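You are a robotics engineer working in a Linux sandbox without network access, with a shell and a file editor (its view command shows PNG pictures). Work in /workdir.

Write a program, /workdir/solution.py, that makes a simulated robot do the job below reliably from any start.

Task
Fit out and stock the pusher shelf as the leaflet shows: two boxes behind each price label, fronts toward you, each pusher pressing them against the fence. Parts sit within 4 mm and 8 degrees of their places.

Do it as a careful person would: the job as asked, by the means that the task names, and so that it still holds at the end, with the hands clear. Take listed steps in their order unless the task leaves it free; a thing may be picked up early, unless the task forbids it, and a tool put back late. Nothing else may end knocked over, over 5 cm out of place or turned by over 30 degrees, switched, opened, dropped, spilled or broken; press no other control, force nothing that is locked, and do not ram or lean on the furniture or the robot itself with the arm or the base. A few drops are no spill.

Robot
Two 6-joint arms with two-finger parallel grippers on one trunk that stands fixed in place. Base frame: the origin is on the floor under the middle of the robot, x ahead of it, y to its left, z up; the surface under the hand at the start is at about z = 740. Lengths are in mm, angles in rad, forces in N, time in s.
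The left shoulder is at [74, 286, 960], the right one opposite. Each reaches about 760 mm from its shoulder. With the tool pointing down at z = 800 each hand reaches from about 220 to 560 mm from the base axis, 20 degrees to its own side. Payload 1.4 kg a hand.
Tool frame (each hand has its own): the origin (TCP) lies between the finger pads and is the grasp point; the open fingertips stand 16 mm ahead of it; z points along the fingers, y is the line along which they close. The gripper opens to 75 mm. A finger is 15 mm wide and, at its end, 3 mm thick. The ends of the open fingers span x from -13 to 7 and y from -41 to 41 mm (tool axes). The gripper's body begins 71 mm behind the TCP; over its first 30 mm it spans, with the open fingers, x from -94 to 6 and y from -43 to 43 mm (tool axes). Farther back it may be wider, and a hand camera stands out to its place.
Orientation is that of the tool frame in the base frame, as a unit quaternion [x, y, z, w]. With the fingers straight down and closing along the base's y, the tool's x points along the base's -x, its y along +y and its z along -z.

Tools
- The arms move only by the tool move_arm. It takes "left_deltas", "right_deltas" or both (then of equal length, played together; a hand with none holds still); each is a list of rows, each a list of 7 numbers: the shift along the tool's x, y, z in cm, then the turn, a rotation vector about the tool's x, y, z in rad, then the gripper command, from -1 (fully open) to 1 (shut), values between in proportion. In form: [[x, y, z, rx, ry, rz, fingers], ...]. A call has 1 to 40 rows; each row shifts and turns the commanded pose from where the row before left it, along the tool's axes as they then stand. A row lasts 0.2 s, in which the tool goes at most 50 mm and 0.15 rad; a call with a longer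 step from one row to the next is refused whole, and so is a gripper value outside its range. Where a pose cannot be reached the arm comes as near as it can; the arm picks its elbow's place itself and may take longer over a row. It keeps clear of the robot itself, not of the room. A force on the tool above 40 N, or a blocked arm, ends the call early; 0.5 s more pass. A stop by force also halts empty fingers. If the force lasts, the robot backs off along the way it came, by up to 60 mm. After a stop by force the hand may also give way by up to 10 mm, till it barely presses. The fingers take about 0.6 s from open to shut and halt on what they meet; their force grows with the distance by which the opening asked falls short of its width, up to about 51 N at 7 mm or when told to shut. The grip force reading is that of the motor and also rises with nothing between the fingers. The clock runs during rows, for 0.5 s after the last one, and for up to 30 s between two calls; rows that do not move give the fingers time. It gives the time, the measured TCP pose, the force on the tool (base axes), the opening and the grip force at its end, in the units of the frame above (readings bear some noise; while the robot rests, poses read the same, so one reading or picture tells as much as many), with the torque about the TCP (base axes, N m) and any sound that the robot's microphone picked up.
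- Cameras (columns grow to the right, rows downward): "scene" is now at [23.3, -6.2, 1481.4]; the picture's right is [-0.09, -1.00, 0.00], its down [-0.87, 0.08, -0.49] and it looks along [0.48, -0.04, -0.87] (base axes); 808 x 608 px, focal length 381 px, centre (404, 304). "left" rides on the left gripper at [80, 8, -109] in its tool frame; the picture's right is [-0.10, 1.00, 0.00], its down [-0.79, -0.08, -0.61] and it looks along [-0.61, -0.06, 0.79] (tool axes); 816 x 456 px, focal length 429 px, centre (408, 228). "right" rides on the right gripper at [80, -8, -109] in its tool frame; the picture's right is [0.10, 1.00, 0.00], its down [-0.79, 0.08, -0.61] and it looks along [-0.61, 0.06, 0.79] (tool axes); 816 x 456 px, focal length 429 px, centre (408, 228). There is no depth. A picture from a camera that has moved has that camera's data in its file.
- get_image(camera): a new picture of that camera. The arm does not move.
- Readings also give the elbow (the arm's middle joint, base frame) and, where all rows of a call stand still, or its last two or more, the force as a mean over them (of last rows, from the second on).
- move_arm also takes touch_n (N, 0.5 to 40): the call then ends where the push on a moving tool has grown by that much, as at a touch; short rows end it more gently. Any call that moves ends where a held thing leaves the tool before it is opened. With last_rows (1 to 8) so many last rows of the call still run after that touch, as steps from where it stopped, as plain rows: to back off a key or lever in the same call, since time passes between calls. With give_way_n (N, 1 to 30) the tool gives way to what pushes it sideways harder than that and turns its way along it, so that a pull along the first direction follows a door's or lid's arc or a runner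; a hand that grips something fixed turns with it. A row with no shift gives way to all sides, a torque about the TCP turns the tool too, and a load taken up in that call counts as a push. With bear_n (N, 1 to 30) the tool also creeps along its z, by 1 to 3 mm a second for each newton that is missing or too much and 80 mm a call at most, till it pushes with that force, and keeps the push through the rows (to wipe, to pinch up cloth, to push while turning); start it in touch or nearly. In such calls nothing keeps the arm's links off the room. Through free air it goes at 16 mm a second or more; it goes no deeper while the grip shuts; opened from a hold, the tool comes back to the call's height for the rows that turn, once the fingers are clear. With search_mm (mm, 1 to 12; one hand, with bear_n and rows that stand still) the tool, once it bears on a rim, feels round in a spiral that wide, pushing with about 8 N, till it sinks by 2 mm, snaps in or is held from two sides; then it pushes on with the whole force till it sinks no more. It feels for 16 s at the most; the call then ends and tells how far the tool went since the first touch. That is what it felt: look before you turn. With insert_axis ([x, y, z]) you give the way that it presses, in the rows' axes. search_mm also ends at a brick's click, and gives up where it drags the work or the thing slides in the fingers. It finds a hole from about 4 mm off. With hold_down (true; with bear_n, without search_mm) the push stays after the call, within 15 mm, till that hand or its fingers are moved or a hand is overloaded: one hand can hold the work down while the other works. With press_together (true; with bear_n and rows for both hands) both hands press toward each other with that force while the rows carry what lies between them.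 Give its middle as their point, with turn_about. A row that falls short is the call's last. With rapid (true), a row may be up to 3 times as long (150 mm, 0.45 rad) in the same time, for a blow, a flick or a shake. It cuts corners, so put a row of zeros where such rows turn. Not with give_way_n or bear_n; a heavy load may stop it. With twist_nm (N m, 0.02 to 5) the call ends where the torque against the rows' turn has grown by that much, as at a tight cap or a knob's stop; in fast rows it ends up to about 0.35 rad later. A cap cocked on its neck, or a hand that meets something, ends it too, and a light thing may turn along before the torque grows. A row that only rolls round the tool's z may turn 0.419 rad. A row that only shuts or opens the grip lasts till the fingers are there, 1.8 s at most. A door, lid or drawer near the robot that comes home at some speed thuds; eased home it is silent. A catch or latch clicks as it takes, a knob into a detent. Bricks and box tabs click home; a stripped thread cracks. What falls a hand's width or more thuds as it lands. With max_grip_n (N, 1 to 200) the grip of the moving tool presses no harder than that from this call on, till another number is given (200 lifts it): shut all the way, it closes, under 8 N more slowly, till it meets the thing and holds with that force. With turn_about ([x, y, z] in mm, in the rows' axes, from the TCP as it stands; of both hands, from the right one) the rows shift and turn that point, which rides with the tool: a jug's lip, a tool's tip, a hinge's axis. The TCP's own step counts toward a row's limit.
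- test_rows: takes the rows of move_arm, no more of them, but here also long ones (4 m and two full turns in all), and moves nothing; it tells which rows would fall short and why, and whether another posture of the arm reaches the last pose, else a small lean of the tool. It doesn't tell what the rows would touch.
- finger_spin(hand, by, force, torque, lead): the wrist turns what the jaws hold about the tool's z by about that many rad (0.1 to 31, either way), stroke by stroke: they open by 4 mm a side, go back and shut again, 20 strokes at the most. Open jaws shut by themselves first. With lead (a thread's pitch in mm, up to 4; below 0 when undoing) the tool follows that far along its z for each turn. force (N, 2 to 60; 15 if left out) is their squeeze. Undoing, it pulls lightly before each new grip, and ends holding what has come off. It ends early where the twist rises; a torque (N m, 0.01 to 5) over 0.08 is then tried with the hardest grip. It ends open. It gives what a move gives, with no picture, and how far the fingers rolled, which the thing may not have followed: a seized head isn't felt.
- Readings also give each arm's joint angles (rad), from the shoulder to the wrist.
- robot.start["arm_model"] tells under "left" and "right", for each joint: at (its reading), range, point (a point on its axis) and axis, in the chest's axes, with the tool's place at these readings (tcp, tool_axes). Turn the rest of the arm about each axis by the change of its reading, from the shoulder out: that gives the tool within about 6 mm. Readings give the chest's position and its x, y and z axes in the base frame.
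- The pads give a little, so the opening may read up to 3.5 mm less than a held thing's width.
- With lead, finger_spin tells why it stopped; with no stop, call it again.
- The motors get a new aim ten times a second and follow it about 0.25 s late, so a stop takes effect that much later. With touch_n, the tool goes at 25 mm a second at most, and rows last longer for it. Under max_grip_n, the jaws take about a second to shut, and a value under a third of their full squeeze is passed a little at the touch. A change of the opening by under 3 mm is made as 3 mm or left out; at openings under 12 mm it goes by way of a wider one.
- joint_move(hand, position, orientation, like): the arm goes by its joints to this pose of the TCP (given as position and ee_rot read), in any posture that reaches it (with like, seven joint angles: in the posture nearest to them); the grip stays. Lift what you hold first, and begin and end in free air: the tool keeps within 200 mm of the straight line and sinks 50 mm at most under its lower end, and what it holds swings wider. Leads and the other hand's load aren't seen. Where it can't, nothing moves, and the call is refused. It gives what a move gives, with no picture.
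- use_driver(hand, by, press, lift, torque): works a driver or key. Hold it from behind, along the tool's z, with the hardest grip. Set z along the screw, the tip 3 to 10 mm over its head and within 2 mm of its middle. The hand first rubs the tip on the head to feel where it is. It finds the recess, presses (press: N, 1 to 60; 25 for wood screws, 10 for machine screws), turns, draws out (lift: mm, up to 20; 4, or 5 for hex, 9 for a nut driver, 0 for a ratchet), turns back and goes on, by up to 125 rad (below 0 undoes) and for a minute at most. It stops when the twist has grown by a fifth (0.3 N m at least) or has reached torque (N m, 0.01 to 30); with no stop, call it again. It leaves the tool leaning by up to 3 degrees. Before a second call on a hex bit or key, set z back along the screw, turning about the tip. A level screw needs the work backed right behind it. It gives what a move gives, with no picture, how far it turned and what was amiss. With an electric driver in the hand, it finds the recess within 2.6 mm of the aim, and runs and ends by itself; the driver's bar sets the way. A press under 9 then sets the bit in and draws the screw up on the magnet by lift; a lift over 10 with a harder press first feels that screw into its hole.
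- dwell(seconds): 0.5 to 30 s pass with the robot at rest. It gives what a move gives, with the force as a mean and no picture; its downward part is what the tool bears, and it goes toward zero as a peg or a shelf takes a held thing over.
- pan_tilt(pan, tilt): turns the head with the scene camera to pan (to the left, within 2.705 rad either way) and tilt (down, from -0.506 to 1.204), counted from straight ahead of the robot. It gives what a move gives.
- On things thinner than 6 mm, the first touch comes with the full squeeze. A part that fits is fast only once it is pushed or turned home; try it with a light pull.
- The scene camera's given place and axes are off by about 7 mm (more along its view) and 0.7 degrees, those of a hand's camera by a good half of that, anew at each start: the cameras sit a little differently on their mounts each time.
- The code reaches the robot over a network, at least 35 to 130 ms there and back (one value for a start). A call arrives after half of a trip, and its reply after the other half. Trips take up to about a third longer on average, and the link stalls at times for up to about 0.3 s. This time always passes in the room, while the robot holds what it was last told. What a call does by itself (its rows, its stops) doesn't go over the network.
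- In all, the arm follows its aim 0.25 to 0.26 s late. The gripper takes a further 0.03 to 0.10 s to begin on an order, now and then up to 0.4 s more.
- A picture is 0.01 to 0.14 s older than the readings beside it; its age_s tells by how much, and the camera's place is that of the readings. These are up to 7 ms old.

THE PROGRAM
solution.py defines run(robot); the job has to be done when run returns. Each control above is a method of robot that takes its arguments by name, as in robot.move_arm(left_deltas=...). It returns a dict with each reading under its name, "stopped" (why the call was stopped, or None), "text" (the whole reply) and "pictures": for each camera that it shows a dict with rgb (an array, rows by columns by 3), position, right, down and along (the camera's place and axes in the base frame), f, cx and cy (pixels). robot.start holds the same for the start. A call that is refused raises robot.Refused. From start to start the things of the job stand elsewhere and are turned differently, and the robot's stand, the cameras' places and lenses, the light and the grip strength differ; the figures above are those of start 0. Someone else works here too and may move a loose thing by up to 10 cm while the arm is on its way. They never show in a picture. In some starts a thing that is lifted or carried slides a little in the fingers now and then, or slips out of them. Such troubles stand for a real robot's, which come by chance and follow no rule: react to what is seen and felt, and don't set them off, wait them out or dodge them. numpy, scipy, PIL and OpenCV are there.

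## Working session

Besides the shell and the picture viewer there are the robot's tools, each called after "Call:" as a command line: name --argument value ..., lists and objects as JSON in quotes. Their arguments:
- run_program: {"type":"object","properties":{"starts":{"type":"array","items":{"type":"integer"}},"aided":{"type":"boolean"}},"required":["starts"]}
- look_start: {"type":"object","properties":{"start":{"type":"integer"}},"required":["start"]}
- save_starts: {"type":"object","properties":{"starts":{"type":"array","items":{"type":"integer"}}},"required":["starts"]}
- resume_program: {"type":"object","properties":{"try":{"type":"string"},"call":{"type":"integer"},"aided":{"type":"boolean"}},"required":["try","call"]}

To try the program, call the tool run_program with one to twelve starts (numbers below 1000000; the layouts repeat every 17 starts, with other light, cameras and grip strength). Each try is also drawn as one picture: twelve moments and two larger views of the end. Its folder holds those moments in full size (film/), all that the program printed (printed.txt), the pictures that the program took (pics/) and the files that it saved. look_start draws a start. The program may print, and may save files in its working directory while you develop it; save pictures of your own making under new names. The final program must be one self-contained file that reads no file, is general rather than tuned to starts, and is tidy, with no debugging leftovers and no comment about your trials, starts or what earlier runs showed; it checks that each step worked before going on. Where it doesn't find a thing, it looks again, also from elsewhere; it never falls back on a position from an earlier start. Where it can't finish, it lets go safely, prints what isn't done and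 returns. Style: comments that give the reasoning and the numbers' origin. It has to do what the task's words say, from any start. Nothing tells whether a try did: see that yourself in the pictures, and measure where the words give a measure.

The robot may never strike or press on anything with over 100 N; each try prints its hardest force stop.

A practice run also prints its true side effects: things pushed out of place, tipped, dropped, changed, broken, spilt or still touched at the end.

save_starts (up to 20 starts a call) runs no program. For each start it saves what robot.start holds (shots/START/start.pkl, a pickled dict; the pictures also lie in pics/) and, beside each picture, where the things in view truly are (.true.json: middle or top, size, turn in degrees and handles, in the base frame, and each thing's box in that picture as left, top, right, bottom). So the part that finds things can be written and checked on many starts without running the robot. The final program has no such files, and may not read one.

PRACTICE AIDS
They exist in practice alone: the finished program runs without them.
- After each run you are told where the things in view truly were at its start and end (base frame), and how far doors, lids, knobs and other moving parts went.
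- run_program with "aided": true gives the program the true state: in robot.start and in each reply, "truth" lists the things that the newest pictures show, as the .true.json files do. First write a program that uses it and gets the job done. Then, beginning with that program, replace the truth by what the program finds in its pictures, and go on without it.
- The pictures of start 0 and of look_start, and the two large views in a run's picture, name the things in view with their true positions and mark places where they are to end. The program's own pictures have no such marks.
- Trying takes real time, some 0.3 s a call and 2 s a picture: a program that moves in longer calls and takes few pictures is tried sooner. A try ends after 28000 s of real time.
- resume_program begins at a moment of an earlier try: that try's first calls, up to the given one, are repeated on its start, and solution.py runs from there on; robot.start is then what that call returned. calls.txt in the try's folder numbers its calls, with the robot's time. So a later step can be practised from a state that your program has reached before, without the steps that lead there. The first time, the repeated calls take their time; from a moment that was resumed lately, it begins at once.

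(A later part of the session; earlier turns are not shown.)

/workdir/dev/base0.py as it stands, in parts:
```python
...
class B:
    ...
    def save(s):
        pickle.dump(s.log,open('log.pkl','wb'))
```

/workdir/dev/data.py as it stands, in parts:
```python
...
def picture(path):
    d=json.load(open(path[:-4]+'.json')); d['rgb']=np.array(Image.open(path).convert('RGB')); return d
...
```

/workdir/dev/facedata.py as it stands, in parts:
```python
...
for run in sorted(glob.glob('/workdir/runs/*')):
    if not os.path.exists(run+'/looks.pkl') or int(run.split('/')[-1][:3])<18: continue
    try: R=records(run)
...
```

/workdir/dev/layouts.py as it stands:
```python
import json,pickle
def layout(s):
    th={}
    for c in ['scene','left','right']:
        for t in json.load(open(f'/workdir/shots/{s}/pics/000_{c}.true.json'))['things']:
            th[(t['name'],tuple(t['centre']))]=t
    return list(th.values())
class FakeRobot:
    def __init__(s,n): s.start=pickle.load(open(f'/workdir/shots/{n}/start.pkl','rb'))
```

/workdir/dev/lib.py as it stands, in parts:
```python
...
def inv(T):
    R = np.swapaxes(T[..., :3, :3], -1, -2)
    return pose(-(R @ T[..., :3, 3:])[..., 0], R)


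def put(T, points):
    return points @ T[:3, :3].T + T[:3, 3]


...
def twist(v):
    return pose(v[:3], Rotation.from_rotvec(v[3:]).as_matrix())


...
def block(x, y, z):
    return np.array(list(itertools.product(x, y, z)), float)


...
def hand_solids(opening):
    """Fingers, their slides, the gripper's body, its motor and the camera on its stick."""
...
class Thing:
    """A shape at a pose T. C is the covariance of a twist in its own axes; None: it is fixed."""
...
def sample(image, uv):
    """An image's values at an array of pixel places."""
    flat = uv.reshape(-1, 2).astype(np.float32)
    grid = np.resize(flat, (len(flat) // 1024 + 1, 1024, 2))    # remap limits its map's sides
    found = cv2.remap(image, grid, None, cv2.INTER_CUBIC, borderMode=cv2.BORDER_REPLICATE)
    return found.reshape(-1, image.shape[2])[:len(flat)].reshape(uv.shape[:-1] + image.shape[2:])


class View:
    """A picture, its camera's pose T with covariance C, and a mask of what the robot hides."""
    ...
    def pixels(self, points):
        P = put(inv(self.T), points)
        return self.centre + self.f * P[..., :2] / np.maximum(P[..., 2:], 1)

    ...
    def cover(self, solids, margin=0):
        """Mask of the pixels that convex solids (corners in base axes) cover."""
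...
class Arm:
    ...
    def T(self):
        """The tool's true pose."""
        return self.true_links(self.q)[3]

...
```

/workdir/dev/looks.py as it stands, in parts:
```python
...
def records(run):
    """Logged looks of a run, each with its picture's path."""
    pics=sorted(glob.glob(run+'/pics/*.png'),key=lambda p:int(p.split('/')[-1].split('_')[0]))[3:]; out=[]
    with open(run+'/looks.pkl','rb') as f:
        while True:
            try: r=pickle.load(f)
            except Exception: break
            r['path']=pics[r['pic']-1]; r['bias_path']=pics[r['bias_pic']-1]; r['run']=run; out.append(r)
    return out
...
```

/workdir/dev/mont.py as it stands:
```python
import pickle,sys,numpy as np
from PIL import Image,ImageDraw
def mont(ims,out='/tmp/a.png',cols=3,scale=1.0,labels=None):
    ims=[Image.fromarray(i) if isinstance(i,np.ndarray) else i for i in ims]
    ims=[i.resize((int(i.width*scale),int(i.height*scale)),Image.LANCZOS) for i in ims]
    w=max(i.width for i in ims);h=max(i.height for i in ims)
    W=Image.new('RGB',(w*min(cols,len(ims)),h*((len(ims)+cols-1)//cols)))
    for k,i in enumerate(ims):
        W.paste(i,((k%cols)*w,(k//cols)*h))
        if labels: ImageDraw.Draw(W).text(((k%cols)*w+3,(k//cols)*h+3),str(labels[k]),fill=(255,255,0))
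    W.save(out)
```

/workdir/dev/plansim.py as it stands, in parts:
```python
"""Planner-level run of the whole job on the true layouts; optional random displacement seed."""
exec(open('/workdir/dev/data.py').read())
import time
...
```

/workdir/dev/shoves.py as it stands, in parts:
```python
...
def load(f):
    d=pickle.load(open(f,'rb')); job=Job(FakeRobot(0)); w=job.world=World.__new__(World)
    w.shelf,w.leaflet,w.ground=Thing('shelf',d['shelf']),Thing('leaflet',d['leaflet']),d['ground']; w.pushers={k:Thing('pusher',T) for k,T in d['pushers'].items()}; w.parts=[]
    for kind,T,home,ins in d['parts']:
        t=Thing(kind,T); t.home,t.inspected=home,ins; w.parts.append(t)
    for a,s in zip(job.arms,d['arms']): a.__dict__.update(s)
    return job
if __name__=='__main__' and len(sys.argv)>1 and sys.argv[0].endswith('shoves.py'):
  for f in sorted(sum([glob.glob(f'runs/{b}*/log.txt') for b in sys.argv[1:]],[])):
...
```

```bash
cd /workdir; cat > dev/feet.py <<'E'
exec(open('/workdir/dev/data.py').read())
def looks(run):
    f=open(run+'/looks.pkl','rb'); L=[]
    try:
        while 1: L.append(pickle.load(f))
    except EOFError: pass
    return L
def cases(pattern):
    for run in sorted(glob.glob(pattern)):
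        pics=sorted([p for p in glob.glob(run+'/pics/*.png') if not p.split('/')[-1].startswith('000')],key=lambda p:int(p.split('/')[-1].split('_')[0]))
        for l in looks(run):
            if l['wanted'] is None or not l['before'][l['wanted']][0].startswith('fallen'): continue
            things=[Thing(b[0],T) for b,T in zip(l['before'],l['after'])]
            v=View(picture(pics[l['pic']-1])); v.T=l['T']
            v.hidden=v.cover([put(v.T@inv(l['arm']['mount']@twist(l['arm']['x'][18:])),s) for s in hand_solids(l['arm']['opening'])[:8]],4)
            yield run,l['call'],v,things[l['wanted']],things
if __name__=='__main__':
    tiles=[]
    for run,call,v,t,things in cases('runs/034_*'):
        long,half,top=t.shape.high; eye=put(inv(t.T),v.T[:3,3]); side=np.sign(eye[1])
        x=np.arange(-60,60,0.75)*-side; z=np.arange(44,-2,-0.75)
        P=put(t.T,block(x,[side*half],z)); im=sample(v.image,v.pixels(P)).reshape(len(x),len(z),3).transpose(1,0,2)
        im=np.clip(im*1.4,0,255).astype(np.uint8).copy()
        cv2.putText(im,f"{run[-2:]} {call} {abs(eye[1]-side*half)/np.linalg.norm(eye):.2f}",(0,9),0,0.3,(255,255,0))
        tiles.append(im)
    tiles=tiles[::max(1,len(tiles)//96)][:112]
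    while len(tiles)%8: tiles.append(tiles[0]*0)
    Image.fromarray(np.vstack([np.hstack(tiles[k:k+8]) for k in range(0,len(tiles),8)])).save('/tmp/a.png')
E
OMP_NUM_THREADS=1 python3 dev/feet.py
```

```text
(no output)
```

View /tmp/a.png

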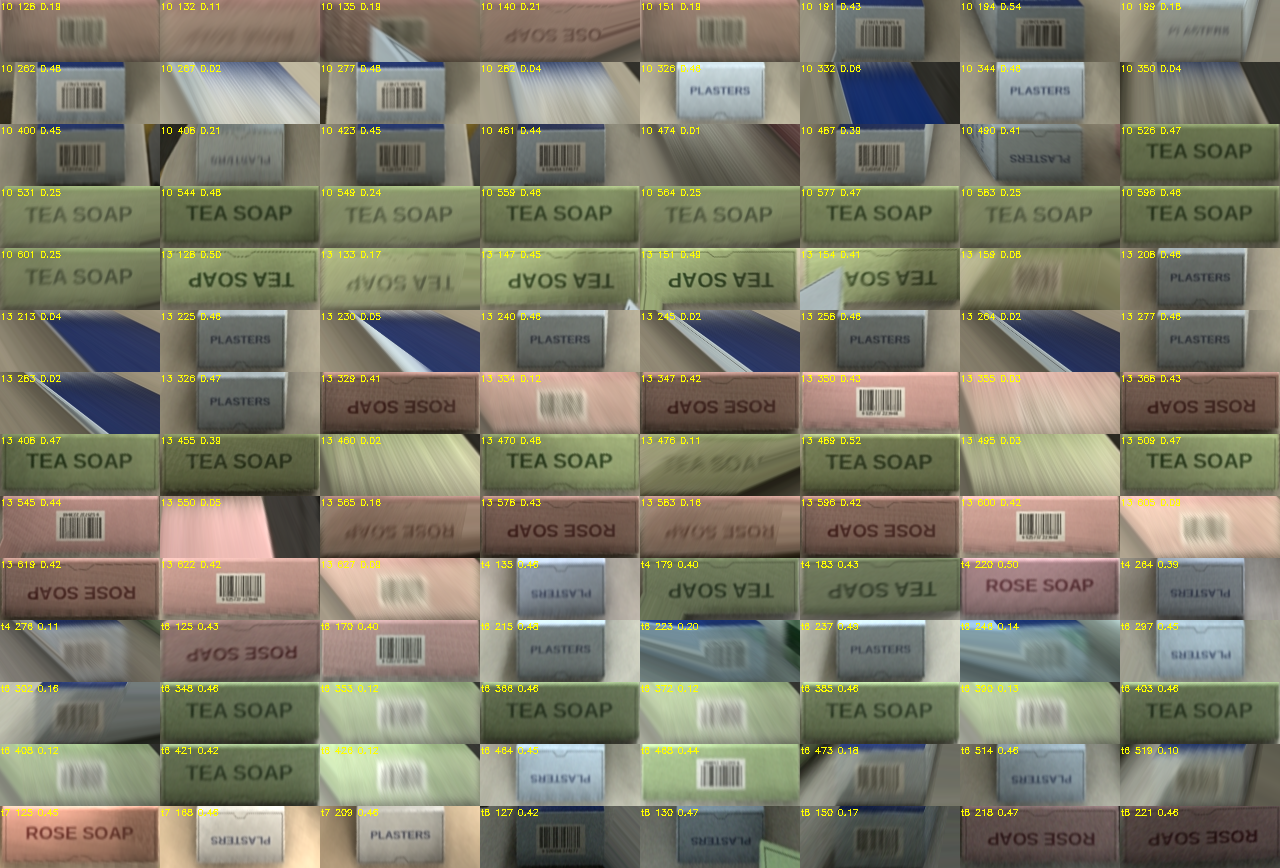

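```bash
cd /workdir && ls && ls bak | tail -20 && wc -l src/*.py && cat dev/build.sh && cat dev/bak.sh
```

```text
bak
dev
pics
runs
shots
solution.py
src
start0
000_lib
001_job0
002_before_inhand
003_r019
004_r020
005_r021
006_r022
007_r023
008_r024
009_r025
010_r027
   154 src/a_geometry.py
   139 src/b_shapes.py
   290 src/c_vision.py
   245 src/d_arm.py
   430 src/e_planning.py
   314 src/f_finding.py
   604 src/g_job.py
  2176 total
#!/bin/bash
# usage: build.sh [extra files]  -> solution.py ; always refreshes dev/lib.py
cd /workdir
cat src/[a-z]_*.py > dev/lib.py
if [ -n "$1" ]; then cat dev/lib.py dev/dbg.py "$@" > solution.py; else grep -v '^ *note(' dev/lib.py > solution.py; fi
python3 -m py_compile solution.py && rm -rf __pycache__
#!/bin/bash
n=$(ls /workdir/bak | wc -l); cp -r /workdir/src /workdir/bak/$(printf %03d $n)_$1
```

```bash
cd /workdir && cat src/g_job.py
```

```text
# ------------------------------------------------------------------ handling

PARK = np.array([-0.85, -0.2, 1.8, 1.2, np.pi / 2, 0])      # out of the head camera's view of the table

# How things go in: the height of the rim above their seat, the height below which an end is surely
# in (the soft arm's readings sink up to 6 mm into what they press on), 1 if the ends go inside the
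# rim and -1 if over it, and the pitch (degrees) that keeps one end above the rim as the other enters.
SEATS = {"divider": (12, 6.5, 1, 5.5), "fence": (12, 6.5, 1, 2.8), "strip": (17, 7.5, -1, 3.2),
         "rose": (54, 48.5, 1, 8), "tea": (54, 48.5, 1, 8), "plaster": (54, 48.5, 1, 13)}
MASS = {"divider": 0.06, "fence": 0.1, "strip": 0.06, "rose": 0.1, "tea": 0.1, "plaster": 0.05}
FREE_SIGHT = (0, -0.27), (0.9, 0.25)            # middle and half size of a hand picture's part without fingers
MATCHED = 0.36                                  # edges that lie at random match up to about 0.3
SQUEEZE = {"rose": 30, "tea": 30, "plaster": 22}            # N; a plaster box caves in at about 37


class Entry:
    """The way of a held thing into its seat, one end first. Places are given by the foot of that
    leading end: along toward the end of its seat, aside and up, all from where it will rest."""

    def __init__(self, arm, seat):
        self.arm, self.seat = arm, seat
        self.rim, self.within, self.inward, self.pitch = SEATS[arm.held.kind]
        rooms = {}
        for self.end in (-1, 1):
            # The end on the camera's side is nearest to the wrist's axes and wanders least.
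            rooms[self.end] = min(arm.room(self.at(-5, 0, self.rim + 4)), 0.12) + 0.01 * self.end * arm.grip[0, 0]
        self.end = max(rooms, key=rooms.get)

    def at(self, along, aside, up, level=False, yaw=0):
        """The tool's pose."""
        tip = self.end * self.arm.held.shape.high[0]
        return (shift(z=up) @ self.seat @ shift(tip + along * self.end * self.inward, aside) @ turn(2, yaw * DEG)
                @ turn(1, 0 if level else self.end * self.pitch * DEG) @ shift(-tip) @ inv(self.arm.grip))

    def ends(self):
        """The places of the leading and of the trailing end."""
        thing = self.arm.held
        tips = np.outer([self.end, -self.end], [thing.shape.high[0], 0, 0])
        off = put(thing.T, tips) - put(self.seat, tips)
        return np.c_[(off @ self.seat[:3, :2]) * [self.end * self.inward, 1], off[:, 2]]

    def entered(self):
        """Whether each end is below the rim."""
        return self.ends()[:, 2] < self.within


class Worker:
    """The two arms at work in the world. One moves at a time; the other is parked."""

    def __init__(self, robot):
        self.robot, self.world = robot, None
        self.source = None                      # where the thing in hand was taken from the table
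        self.arms = [Arm(robot, name) for name in SIDE]

    # ---- getting about

    def outline(self, arm):
        """Points on the hand and on what it holds, in the tool's axes."""
        points = hand_points(round(arm.opening))
        return np.vstack([points, put(arm.grip, own_points(arm.held.kind))]) if arm.held else points

    def travel(self, arm, q):
        way = route(arm, q, self.outline(arm), Relief(self.world.solids(without=arm.held)), self.world.ground)
        check(way, "no clear way for the hand")
        if len(way) > 1:
            stopped = arm.swing(*way[:-1])
            check(not stopped, stopped)
        # The last course is a move of its own, so that it starts from where the arm has really got to.
        stopped = arm.swing(course(arm, arm.q, q))
        check(not stopped, stopped)

    def park(self, arms):
        for arm in arms:
            if np.abs(arm.q - PARK).max() > 0.15:
                self.travel(arm, PARK)

    def go(self, arm, T):
        self.park(other for other in self.arms if other is not arm)
        self.travel(arm, arm.joints_for(T))

    def glide(self, arm, *poses, step=15):
        stopped = arm.move(*poses, step=step)
        check(not stopped, stopped)

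    def creep(self, arm, T, stages=3):
        """A short move in stages, each of which takes back what friction has bent the last one by."""
        start = arm.T
        for k in range(stages):
            self.glide(arm, blend(start, T, (k + 1) / stages), step=5)

    # ---- looking with the hand

    def sight(self, arm, wanted=None, reach=9):
        """Take a hand picture and learn from it. The view's `found` tells each thing's match and
        number of points."""
        world, picture, best = self.world, arm.look(), None
        before = {t: t.T for t in world.things if t is not arm.held and t is not world.leaflet}
        if arm.held:
            arm.check_grip(picture)
        # A right fit rates about 0.6. One that rates less may have locked on the neighbours of the
        # shelf's many parallel lines, so a wider search follows.
        for wide in (False, True) if arm.calibrated else (True,):
            view = copy.copy(picture)
            for thing, T in before.items():
                thing.T, thing.C = T, None
            if wide:
                arm.place(view, doubt=25)
                pixels, rolls = (24, [0]) if arm.calibrated else (75, np.arange(-9, 10, 3))
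                aim_camera(view, [*before], world.things, pixels, rolls)
            view.found = world.refine(view, [*before], wanted, reach)
            match, counts = np.array(list(view.found.values())).T
            view.match = match @ counts / counts.sum() if counts.sum() > 80 else 0
            if not best or view.match > best.match + 0.05:
                best, after = view, {t: t.T for t in before}
            if view.match > 0.55 or counts.sum() < 150:
                break
        for thing, T in after.items():
            thing.T = T
        if best.match > MATCHED:
            arm.learn(best)
        if arm.held:
            arm.held.T = arm.T @ arm.grip
        return best

    def lookouts(self, arm, target, distances):
        """Tool poses, well above everything and within the table's width (there are walls beyond),
        from which the hand's camera sees the target."""
        T = looks_at(arm, target, distances)
        T = T[self.world.within(T[:, :3, 3], -400, 400, 560)]
        return T[Relief(self.world.solids()).gap(T, hand_points(75)[::3], WIDE) > 60]

    def nearer_arm(self, point):
        return self.arms[int(point[1] < 0)]

    def side_views(self, arm, thing):
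        """Hand pictures of a thing, one after another, from about 35 degrees beside it and with as
        much of it in sight as can be."""
        T = self.lookouts(arm, put(thing.T, thing.shape.high * [0, 0, 0.5]), (260, 330))
        cameras = T @ arm.mount
        eyes = put(inv(thing.T), cameras[:, :3, 3])
        costs = np.abs(np.abs(eyes[:, 1]) / np.linalg.norm(eyes, axis=1) - 0.6) + np.abs(eyes[:, 0]) / 1000
        costs += np.linalg.norm(arm.joints_for(T) - arm.q, axis=1) / 20
        points = put(thing.T, block(*np.linspace(thing.shape.low, thing.shape.high, 3).T))
        P = put_all(inv(cameras), points)
        costs += (np.abs(P[..., :2] / P[..., 2:] - FREE_SIGHT[0]) > FREE_SIGHT[1]).any(2).mean(1)
        others = [t for t in self.world.things if t is not thing]
        for k in np.argsort(costs)[:40]:
            depths = [t.shape.hit(put(inv(t.T), cameras[k, :3, 3]), (points - cameras[k, :3, 3]) @ t.T[:3, :3])[0]
                      for t in others]
            costs[k] += (np.min(depths, 0) < 1).mean() - 1
        for _ in range(min(len(T), 3)):
            k = costs.argmin()
            costs += 2 * (np.linalg.norm(eyes - eyes[k], axis=1) < 120)
            self.go(arm, T[k])
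            yield self.sight(arm, None if thing.home else thing, 25)

    def inspect(self, thing):
        """Confirm where a loose thing stands and which way it faces."""
        if not thing.on_shelf and self.world.within(thing.T[:3, 3], FENCE_X - 6, 167, 179):     # it has dropped there
            thing.T = shift(z=DECK if thing.item in LANES else FLOOR) @ thing.T
        thing.inspected = any(view.found[thing][0] > MATCHED and self.world.check_front(view, thing)
                              for view in self.side_views(self.nearer_arm(thing.T[:3, 3]), thing))
        if thing.inspected:
            self.world.note_ground(thing)
        return thing.inspected

    def search_around(self, point):
        """Look down on a point of the table with a hand's camera, for the parts that are missing."""
        arm = self.nearer_arm(point)
        T = self.lookouts(arm, point, (380, 440))
        if len(T):
            self.go(arm, T[(T @ arm.mount)[:, 2, 3].argmax()])
            self.world.find_missing(Finder(self.sight(arm).halved()))

    def account_for_parts(self):
        """Make sure of every loose part: one that is overlooked could be run into."""
        world = self.world
        places = list(put(world.shelf.T, block((-100, 120), (0, 230, -230, 440, -440), [0])))
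        for _ in range(40):
            unsure = [t for t in world.parts if not (t.home or t.inspected)]
            if unsure:
                thing = max(unsure, key=lambda t: t.T[1, 3])
                if not self.inspect(thing):
                    note("   NOT THERE", thing.kind, show(thing.T))
                    world.parts.remove(thing)
                    places.insert(0, thing.T[:3, 3])
            elif world.missing() and places:
                self.search_around(places.pop(0))
        check(not world.missing(), "not found standing on the table: " + ", ".join(world.missing()))

    def seated(self, arm, thing, seat):
        """Whether a part that has just been let go sits in its seat, the right way round."""
        shown = False
        for view in self.side_views(arm, thing):
            thing.T, shown = seat, shown or view.found[thing][0] > 0.5
            if verdict := seating(view, thing, self.world.things, SEATS[thing.kind][0]):
                return verdict > 0 and self.world.check_front(view, thing) >= 0
        return shown

    def calibrate(self, arm):
        """Look at the shelf from five postures, each as unlike the earlier ones as can be."""
        T = self.lookouts(arm, put(self.world.shelf.T, np.array([40, 60 * arm.side, 20])), (280, 340))
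        q = arm.joints_for(T)
        novelty, seen, matches = -np.linalg.norm(q - np.median(q, 0), axis=1), [], 0
        for k in range(5):
            seen.append(novelty.argmax())
            novelty = np.linalg.norm(q[:, None] - q[seen], axis=2).min(1)
            self.go(arm, T[seen[-1]])
            if k == 0:
                arm.find_fingers()
            matches += self.sight(arm).match > MATCHED
        arm.calibrated = matches >= 4
        if not arm.calibrated:
            arm.forget()
            raise Trouble(f"the {arm.name} hand's pictures don't fit the shelf")

    # ---- taking and leaving

    def take(self, arm, thing, grip, opening):
        arm.open_to(opening)
        for rise, least in ((2 * RISE, 0.2), (RISE, 0.32)):
            above, lean = hover(arm, thing.T @ grip.take, rise, astride=True)
            if np.isfinite(lean):
                self.go(arm, above)
                view = self.sight(arm, thing)
                check(view.found[thing][0] > least, f"the {thing.kind} is not where it was")
        T = thing.T @ grip.take
        arm.settle(hover(arm, T, RISE, astride=True)[0], 2, 1, 2)
        self.glide(arm, T)
        arm.settle(T)
        note("   at grip", tw(inv(arm.T) @ T), arm.room(T))
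        check(arm.miss(T)[0] < 5, "the fingers met something")
        arm.open_to(0, max_grip_n=SQUEEZE.get(thing.kind, 200))
        arm.play(arm.still(2))
        check(-3.5 < arm.opening - grip.width < 2.5 + grip.span - grip.width, "the fingers missed")
        # The pads centre the thing and turn it flat; in their own plane it stays where it was.
        short = twist(untwist(inv(T) @ arm.T) * [1, 0, 1, 0, 1, 0])
        arm.hold(thing, inv(grip.T @ short), grip.release)
        arm.load = MASS[thing.kind]
        self.glide(arm, hover(arm, arm.T, RISE, astride=True)[0])
        if grip.slant:
            arm.hold(thing, inv(grip.held_at(arm.opening) @ short), grip.release)

    def let_go(self, arm, rest):
        """Leave the held thing, which will come to rest at this pose."""
        arm.relax()
        arm.held.T, arm.held, arm.load = rest, None, 0.0
        arm.open_to(arm.release)
        self.glide(arm, hover(arm, arm.T, RISE)[0], step=10)

    def bring(self, arm, stop):
        """Carry the held thing to above a stop, and see there how it sits in the fingers."""
        for _ in range(3):
            grip = arm.grip
            self.go(arm, hover(arm, arm.tool_for(shift(stop.beyond) @ stop.T), stop.rise + RISE * arm.swung)[0])
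            self.sight(arm)
            if arm.grip is grip or arm.swung:
                break

    def set_down(self, arm, stop):
        self.bring(arm, stop)
        T = arm.tool_for(stop.T)
        self.glide(arm, shift(z=6) @ T, step=10)
        arm.settle(shift(z=6) @ T, 1.5, 0.5, 2)
        self.glide(arm, shift(z=-9) @ T, step=4)
        rest = arm.T @ inv(T) @ stop.T
        self.let_go(arm, standing(*rest[:2, 3], yaw_of(rest)))

    def put_back(self, arm):
        """Set the held thing down on the table, if possible where it came from."""
        planner = Planner([arm], arm.held, self.world.solids(without=arm.held), self.world.ground)
        stop = planner.resting_place(arm, arm.tool_for(pose()), self.source)
        check(stop, "no place to set it down")
        self.set_down(arm, stop)

    def put_below(self, arm):
        """The last resort: lower the held thing onto whatever lies below it."""
        thing, relief = arm.held, Relief(self.world.solids(without=arm.held))
        arm.move(shift(z=-relief.gap(arm.T, self.outline(arm))) @ arm.T, step=8)
        self.let_go(arm, standing(*thing.T[:2, 3], yaw_of(thing.T)))

    def seat_part(self, arm, stop):
        """Put a thin part in as a person would: one end first, pecking about until it drops below
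        the rim; then along to the seat's end, which lines up the other end; then level."""
        entry, kind = Entry(arm, stop.T), arm.held.kind
        at, rim = entry.at, entry.rim
        asides = np.arange(-5, 5.1, 0.25)
        odds = np.exp(-0.5 * (asides / 1.8) ** 2)   # of the seat's lying there; it has 1.2 mm of play a side
        strays = [0]                            # by how much the joints' friction bends the way down
        for along in [-5] * 4 + [-8] * 6:
            aside = asides[gaussian_filter(odds, 3).argmax()] - np.mean(strays)
            self.glide(arm, at(along, aside, rim + 4), step=12)
            arm.settle(at(along, aside, rim + 4), 0.6, 0.2, 2)
            self.glide(arm, at(along, aside, min(rim - 15, -1)), step=5)
            note("peck", along, aside, entry.ends().ravel())
            if entry.entered()[0]:
                break
            odds[np.abs(asides - entry.ends()[0, 1]) < 1.1] *= 0.2
< truncated lines 301-304 >
...while, or it climbs the wall that it is pushed against.
        # If it stops short of where the seat should end, it may only have stuck.
        along, aside, _ = entry.ends()[0]
        for _ in range(2):
            aim = max(along, 0) + 10
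            self.glide(arm, at(aim, aside, min(rim - 12, 2)), step=4)
            note("slid", entry.ends().ravel())
            along = entry.ends()[0, 0]
            if 0.25 < along < aim - 5:
                break
        check(along < aim - 5, f"the {kind} did not meet the end of its seat")
        along += 2
        self.glide(arm, at(along, aside, -2, True), step=2)
        note("down", entry.ends().ravel())
        # If the other end has caught on the rim, work it in: along, to and fro sideways, and down.
        for _ in range(2):
            if entry.ends()[:, 2].max() > 3.5:
                self.glide(arm, *(at(along, aside, -3, True, yaw) for yaw in (1.5, -1.5, 0)), step=2)
                note("pushed", entry.ends().ravel())
        # With one end in a slot it can't fall over, and a look tells more about the other end than
        # the readings do. The strip would fall off its rib, so it has to be in with both.
        _, asides, ups = entry.ends().T
        trailing = ups[1] < rim if entry.inward > 0 else entry.entered()[1] and abs(asides.mean()) < 4.5
        check(entry.entered()[0] and trailing, f"the {kind} did not go down")

    def watch(self, arm):
        """Look at the held thing. To make up for a wide swing, the hand would have to lean onto its neighbours."""
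        self.sight(arm)
        check(not arm.swung, f"the {arm.held.kind} has swung round in the fingers")

    def lower_box(self, arm, stop):
        """Lower a box between two dividers, which leave it 5 mm: one end first, then over to that
        side, level, and back to the middle. A box that catches turns in the fingers, which the
        readings don't show, so the camera watches."""
        entry, kind, off = Entry(arm, stop.T), arm.held.kind, 0
        at, rim = entry.at, entry.rim
        for _ in range(4):
            self.glide(arm, at(off - 8, 0, rim + 12), step=12)
            self.creep(arm, at(off - 8, 0, rim - 12))
            self.watch(arm)
            note("peck", off - 8, 0, entry.ends().ravel())
            if entry.entered()[0]:
                self.creep(arm, at(off + 3, 0, rim - 11), 2)
                self.creep(arm, at(off + 3, 0, rim - 15, True), 2)
                self.watch(arm)
                note("levelled", entry.ends().ravel())
                if entry.entered().all():
                    break
            off += 5 if entry.entered()[0] else -5
            arm.relax()
            self.glide(arm, shift(z=20) @ arm.T)
        else:
            raise Trouble(f"the {kind} box did not find its way in")
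        self.creep(arm, at(off, 0, 10, True), 2)
        if arm.room(shift(z=10) @ stop.end @ inv(arm.grip)) > 0.05:
            entry.seat = stop.end
            self.glide(arm, at(off, 0, 9, True), step=6)
        arm.settle(at(off, 0, 7, True), 1, 0.5, 2)
        self.glide(arm, at(off, 0, -5, True), step=4)
        self.sight(arm)
        note("down", entry.ends().ravel())
        check(entry.ends()[:, 2].max() < 8, f"the {kind} box did not go all the way down")

    def plan(self, things, goals):
        """The cheapest first carry toward a goal for any of these things: its planner, hand, grip and stop."""
        world, least, best = self.world, np.inf, None
        for thing in things:
            planner = Planner(self.arms, thing, world.solids(without=thing), world.ground)
            leg = planner.first_leg(goals, least)
            if leg and leg[0] < least:
                least, best = leg[0], (planner, *leg[1:])
        check(best, "none is within reach")
        return best

    def carry(self, kind, goals, home):
        """Bring a loose thing of this kind to one of the goals, or at least a stage nearer.
        One that lies askew on the shelf goes first."""
        loose = [t for t in self.world.parts if t.kind == kind and not t.home]
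        planner, arm, grip, stop = self.plan([t for t in loose if t.on_shelf] or loose, goals)
        thing = planner.thing
        note("leg", arm.name, kind, show(thing.T), show(grip.T), grip.slant, "goal" if stop in goals else "relay", show(stop.T))
        if not thing.on_shelf:
            self.source = thing.T
        try:
            self.take(arm, thing, grip, planner.opening(arm, grip)[0])
            if stop not in goals:
                return self.set_down(arm, stop)
            self.bring(arm, stop)
            check(not arm.swung, f"the {kind} has swung round in the fingers")
            if kind in LANES:
                self.lower_box(arm, stop)
                thing.home = home
                # One that leans toward the robot falls back on its foot.
                middle = put(thing.T, thing.shape.low * [0, 1, 0]) + thing.shape.high[1] * self.world.shelf.T[:3, 0]
                self.let_go(arm, standing(*middle[:2], yaw_of(stop.T), TABLE + DECK))
                self.sight(arm, thing)
                note("placed", tw(inv(stop.end) @ thing.T))
            else:
                self.seat_part(arm, stop)
                thing.home = home
                self.let_go(arm, stop.T)
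                check(self.seated(arm, thing, stop.T), f"the {kind} does not sit right")
        except Trouble:
            thing.home, thing.inspected = None, False
            arm.mishaps[grip] += 1
            raise

    def stand_up(self, box):
        """Tip a fallen box back on its foot. The next look round shows how it has ended up."""
        plan = Planner(self.arms, box, self.world.solids(without=box), self.world.ground).tipping()
        check(plan, f"no room to stand the {box.kind} box up")
        arm, way = plan
        note("tipping", arm.name, show(box.T), show(way[0]))
        arm.open_to(0)
        self.go(arm, hover(arm, box.T @ way[0], RISE)[0])
        box.inspected = False
        check(self.sight(arm, box).found[box][0] > MATCHED, f"the {box.kind} box is not where it was")
        self.glide(arm, box.T @ way[0])
        arm.settle(box.T @ way[0])
        self.glide(arm, *box.T @ way[1:], step=4)
        self.glide(arm, hover(arm, arm.T, RISE)[0])

    def shove(self, lane, distance, overrun):
        """Move a pusher by this distance with shut fingers."""
        world, pusher = self.world, self.world.pushers[lane]
        fixed = Relief(STAND + solids_of(t for t in world.things if t is not pusher and t not in world.boxes_in(lane)))
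        plan = Planner(self.arms, pusher, world.solids(without=pusher), world.ground).shove(distance, overrun, fixed)
        check(plan, "the pusher is out of reach")
        arm, start, mark = plan
        along = world.shelf.T[:3, 0] * np.sign(distance)
        arm.open_to(0)
        self.go(arm, hover(arm, start, 35)[0])
        self.sight(arm)
        self.glide(arm, start)
        arm.settle(start, 1.5, 1, 2)
        for _ in range(4):
            self.glide(arm, mark, step=12)
            note("shove", arm.name, tw(inv(pose(mark[:3, 3])) @ pose(arm.T[:3, 3]))[:3])
            if (mark - arm.T)[:3, 3] @ along < 2:
                break
        if distance > 0:
            arm.relax()
        pusher.T = world.pusher_at(lane, PUSHER_LOCK if distance > 0 else stocked_travel(lane))
        self.glide(arm, pose(-12 * along) @ arm.T, hover(arm, pose(-12 * along) @ arm.T, 35)[0])


def stocked_travel(lane):
    """How far back two boxes that stand against the fence hold their pusher."""
    return FENCE_FACE + 4 * SHAPES[lane].high[1] - SHAPES["pusher"].low[0] - PUSHER_X


# ------------------------------------------------------------------ the job

class Job(Worker):

    def __init__(self, robot):
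        super().__init__(robot)
        self.head_error = pose()                # the head camera's true pose in its given one
        self.tries = collections.Counter()      # per step

    def filled(self, home):
        return any(t.home == home for t in self.world.parts)

    def stock(self, lane, home):
        world = self.world
        for box in world.parts:
            # One that has slipped out of the fingers into its place may stay there.
            T = inv(world.shelf.T) @ box.T
            in_place = box.on_shelf and abs(T[1, 3] - LANES[lane]) < 6 and T[1, 0] < -0.99
            if box.kind == lane and in_place and not box.home:
                box.home = home
                return
        spare = [t for t in world.parts if t.item == lane and not t.home]
        if all(t.kind != lane for t in spare):
            return self.stand_up(spare[0])
        backs = [put(inv(world.shelf.T) @ t.T, t.shape.corners)[:, 0].max() for t in world.boxes_in(lane)]
        # The fingers pass above the fence, but need 14 mm between two boxes.
        self.carry(lane, lane_goals(world.shelf, lane, max(backs, default=FENCE_FACE - 11) + 14), home)

    def release(self, lane):
        """Pull a pusher off its lock, and see that it has pressed the boxes against the fence.
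        Print on the lids passes for edges, so the back box has to match better there than where it was."""
        world = self.world
        back, _, _ = moving = [*world.boxes_in(lane), world.pushers[lane]]
        stayed = [Thing(t.kind, t.T, spread(1, 0.5)) for t in moving]
        others = [t for t in world.things if t not in moving]
        # At the end of its reach the finger may come down 10 mm farther back than meant.
        self.shove(lane, -26 - 6 * min(self.tries[f"release the {lane} pusher"] - 1, 2), -20)
        self.survey()
        check(world.travel(lane) < PUSHER_LOCK - 6, "the pusher is still locked")
        for view in self.side_views(self.nearer_arm(back.T[:3, 3]), back):
            (match, count), rival = view.found[back], fit(view, stayed, others + stayed, (2, 1.2, 0.7))[0][0]
            note("released", match, count, rival)
            if count > 30 and match > max(rival + 0.1, 0.42):
                return
        for thing, old in zip(moving, stayed):
            thing.T = old.T
        raise Trouble("the boxes have not moved up to the fence")

    def stages_left(self):
        """What the leaflet shows and is not done yet, stage by stage: the names of each stage's
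        steps, and what does them. Within a stage the order is free."""
        world = self.world

        def fitting(kind, seats):
            return {name: functools.partial(self.carry, kind, seat_goals(world.shelf, kind, y), name)
                    for name, y in seats.items() if not self.filled(name)}

        # The middle lane comes first, while the hand can still lean over the outer ones.
        rows = [{f"{row} {lane} box": functools.partial(self.stock, lane, f"{row} {lane} box")
                 for lane in ("tea", "plaster", "rose") if not self.filled(f"{row} {lane} box")}
                for row in ("front", "back")]
        unfilled = [lane for lane in LANES if len(world.boxes_in(lane)) < 2]
        locks = {f"lock the {lane} pusher": functools.partial(self.shove, lane, PUSHER_LOCK + 2 - world.travel(lane), 4)
                 for lane in unfilled if world.travel(lane) < PUSHER_LOCK - 6}
        releases = {f"release the {lane} pusher": functools.partial(self.release, lane)
                    for lane in LANES if lane in unfilled or world.travel(lane) > stocked_travel(lane) + 4}
        stages = [fitting("divider", {f"divider {k + 1}": y for k, y in enumerate(POCKET_YS)}),
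                  fitting("fence", {"fence": 0}), fitting("strip", {"price strip": 0}), locks, *rows, releases]
        return list(filter(None, stages))

    def survey(self):
        self.park(self.arms)
        view = View(self.robot.get_image(camera="scene")["pictures"]["scene"])
        view.T, view.C = view.given @ self.head_error, spread(2, 0.2) if self.world else view.C
        view.hidden = view.cover(STAND[:1] + [s for arm in self.arms for s in arm.solids()], 3)
        finder = Finder(view)
        self.world = self.world or World(finder)
        self.world.survey(finder)
        self.head_error = inv(view.given) @ view.T
        return view

    def find_shelf(self):
        """The first look. With the head straight and tilted by 1 rad, the whole table is in view."""
        for arm in self.arms:
            arm.swing(course(arm, arm.q, PARK))
        for pan, tilt in ((0, 1.0), (0.2, 0.85), (-0.2, 0.85), (0, 1.15), (0, 0.7)):
            self.robot.pan_tilt(pan=pan, tilt=tilt)
            with contextlib.suppress(Trouble):
                self.survey()
                break
        check(self.world, "the shelf and its leaflet are not in sight")
        self.robot.pan_tilt(pan=0, tilt=1.0)

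    def look_round(self):
        for arm in self.arms:
            if not arm.calibrated:
                self.calibrate(arm)
        self.survey()
        self.account_for_parts()

    def recover(self, last):
        """Put back what a hand holds, and lift the hands clear."""
        for arm in self.arms:
            if arm.held and last:
                self.put_below(arm)
            elif arm.held:
                arm.relax()
                arm.move(hover(arm, arm.T, RISE)[0])
                self.put_back(arm)
            elif np.abs(arm.q - PARK).max() > 0.15:
                arm.relax()
                arm.open_to(max(arm.opening + 10, 20))
                arm.move(hover(arm, arm.T, RISE)[0])

    def attempt(self, name, action):
        """Whether an action has worked. After trouble, the hands are made free for the next one."""
        for k in range(5):
            try:
                self.recover(k == 4) if k else action()
                return k == 0
            except (Trouble, self.robot.Refused) as trouble:
                print(f"{name}: {trouble}")
        return False

    def work(self):
        """Each round looks afresh and takes a step of the first stage that is not done, so one that
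        has failed is tried again. One that keeps failing lets the others of its stage go first."""
        self.find_shelf()
        tries = self.tries
        while max(tries.values(), default=0) < 12 and not any(arm.held for arm in self.arms):
            if not self.attempt("looking round", self.look_round):
                tries["looking round"] += 4
            elif stages := self.stages_left():
                name = min(stages[0], key=lambda name: tries[name] // 5)
                note("STEP", name)
                tries[name] += 1
                self.attempt(name, stages[0][name])
            else:
                return


def run(robot):
    job = Job(robot)
    try:
        job.work()
        job.park(job.arms)
    except (Trouble, robot.Refused) as trouble:
        print(f"Stopped: {trouble}")
    left = [name for stage in job.stages_left() for name in stage] if job.world else ["everything"]
    print("Not done: " + ", ".join(left) if left else "The shelf is fitted out and stocked.")
```

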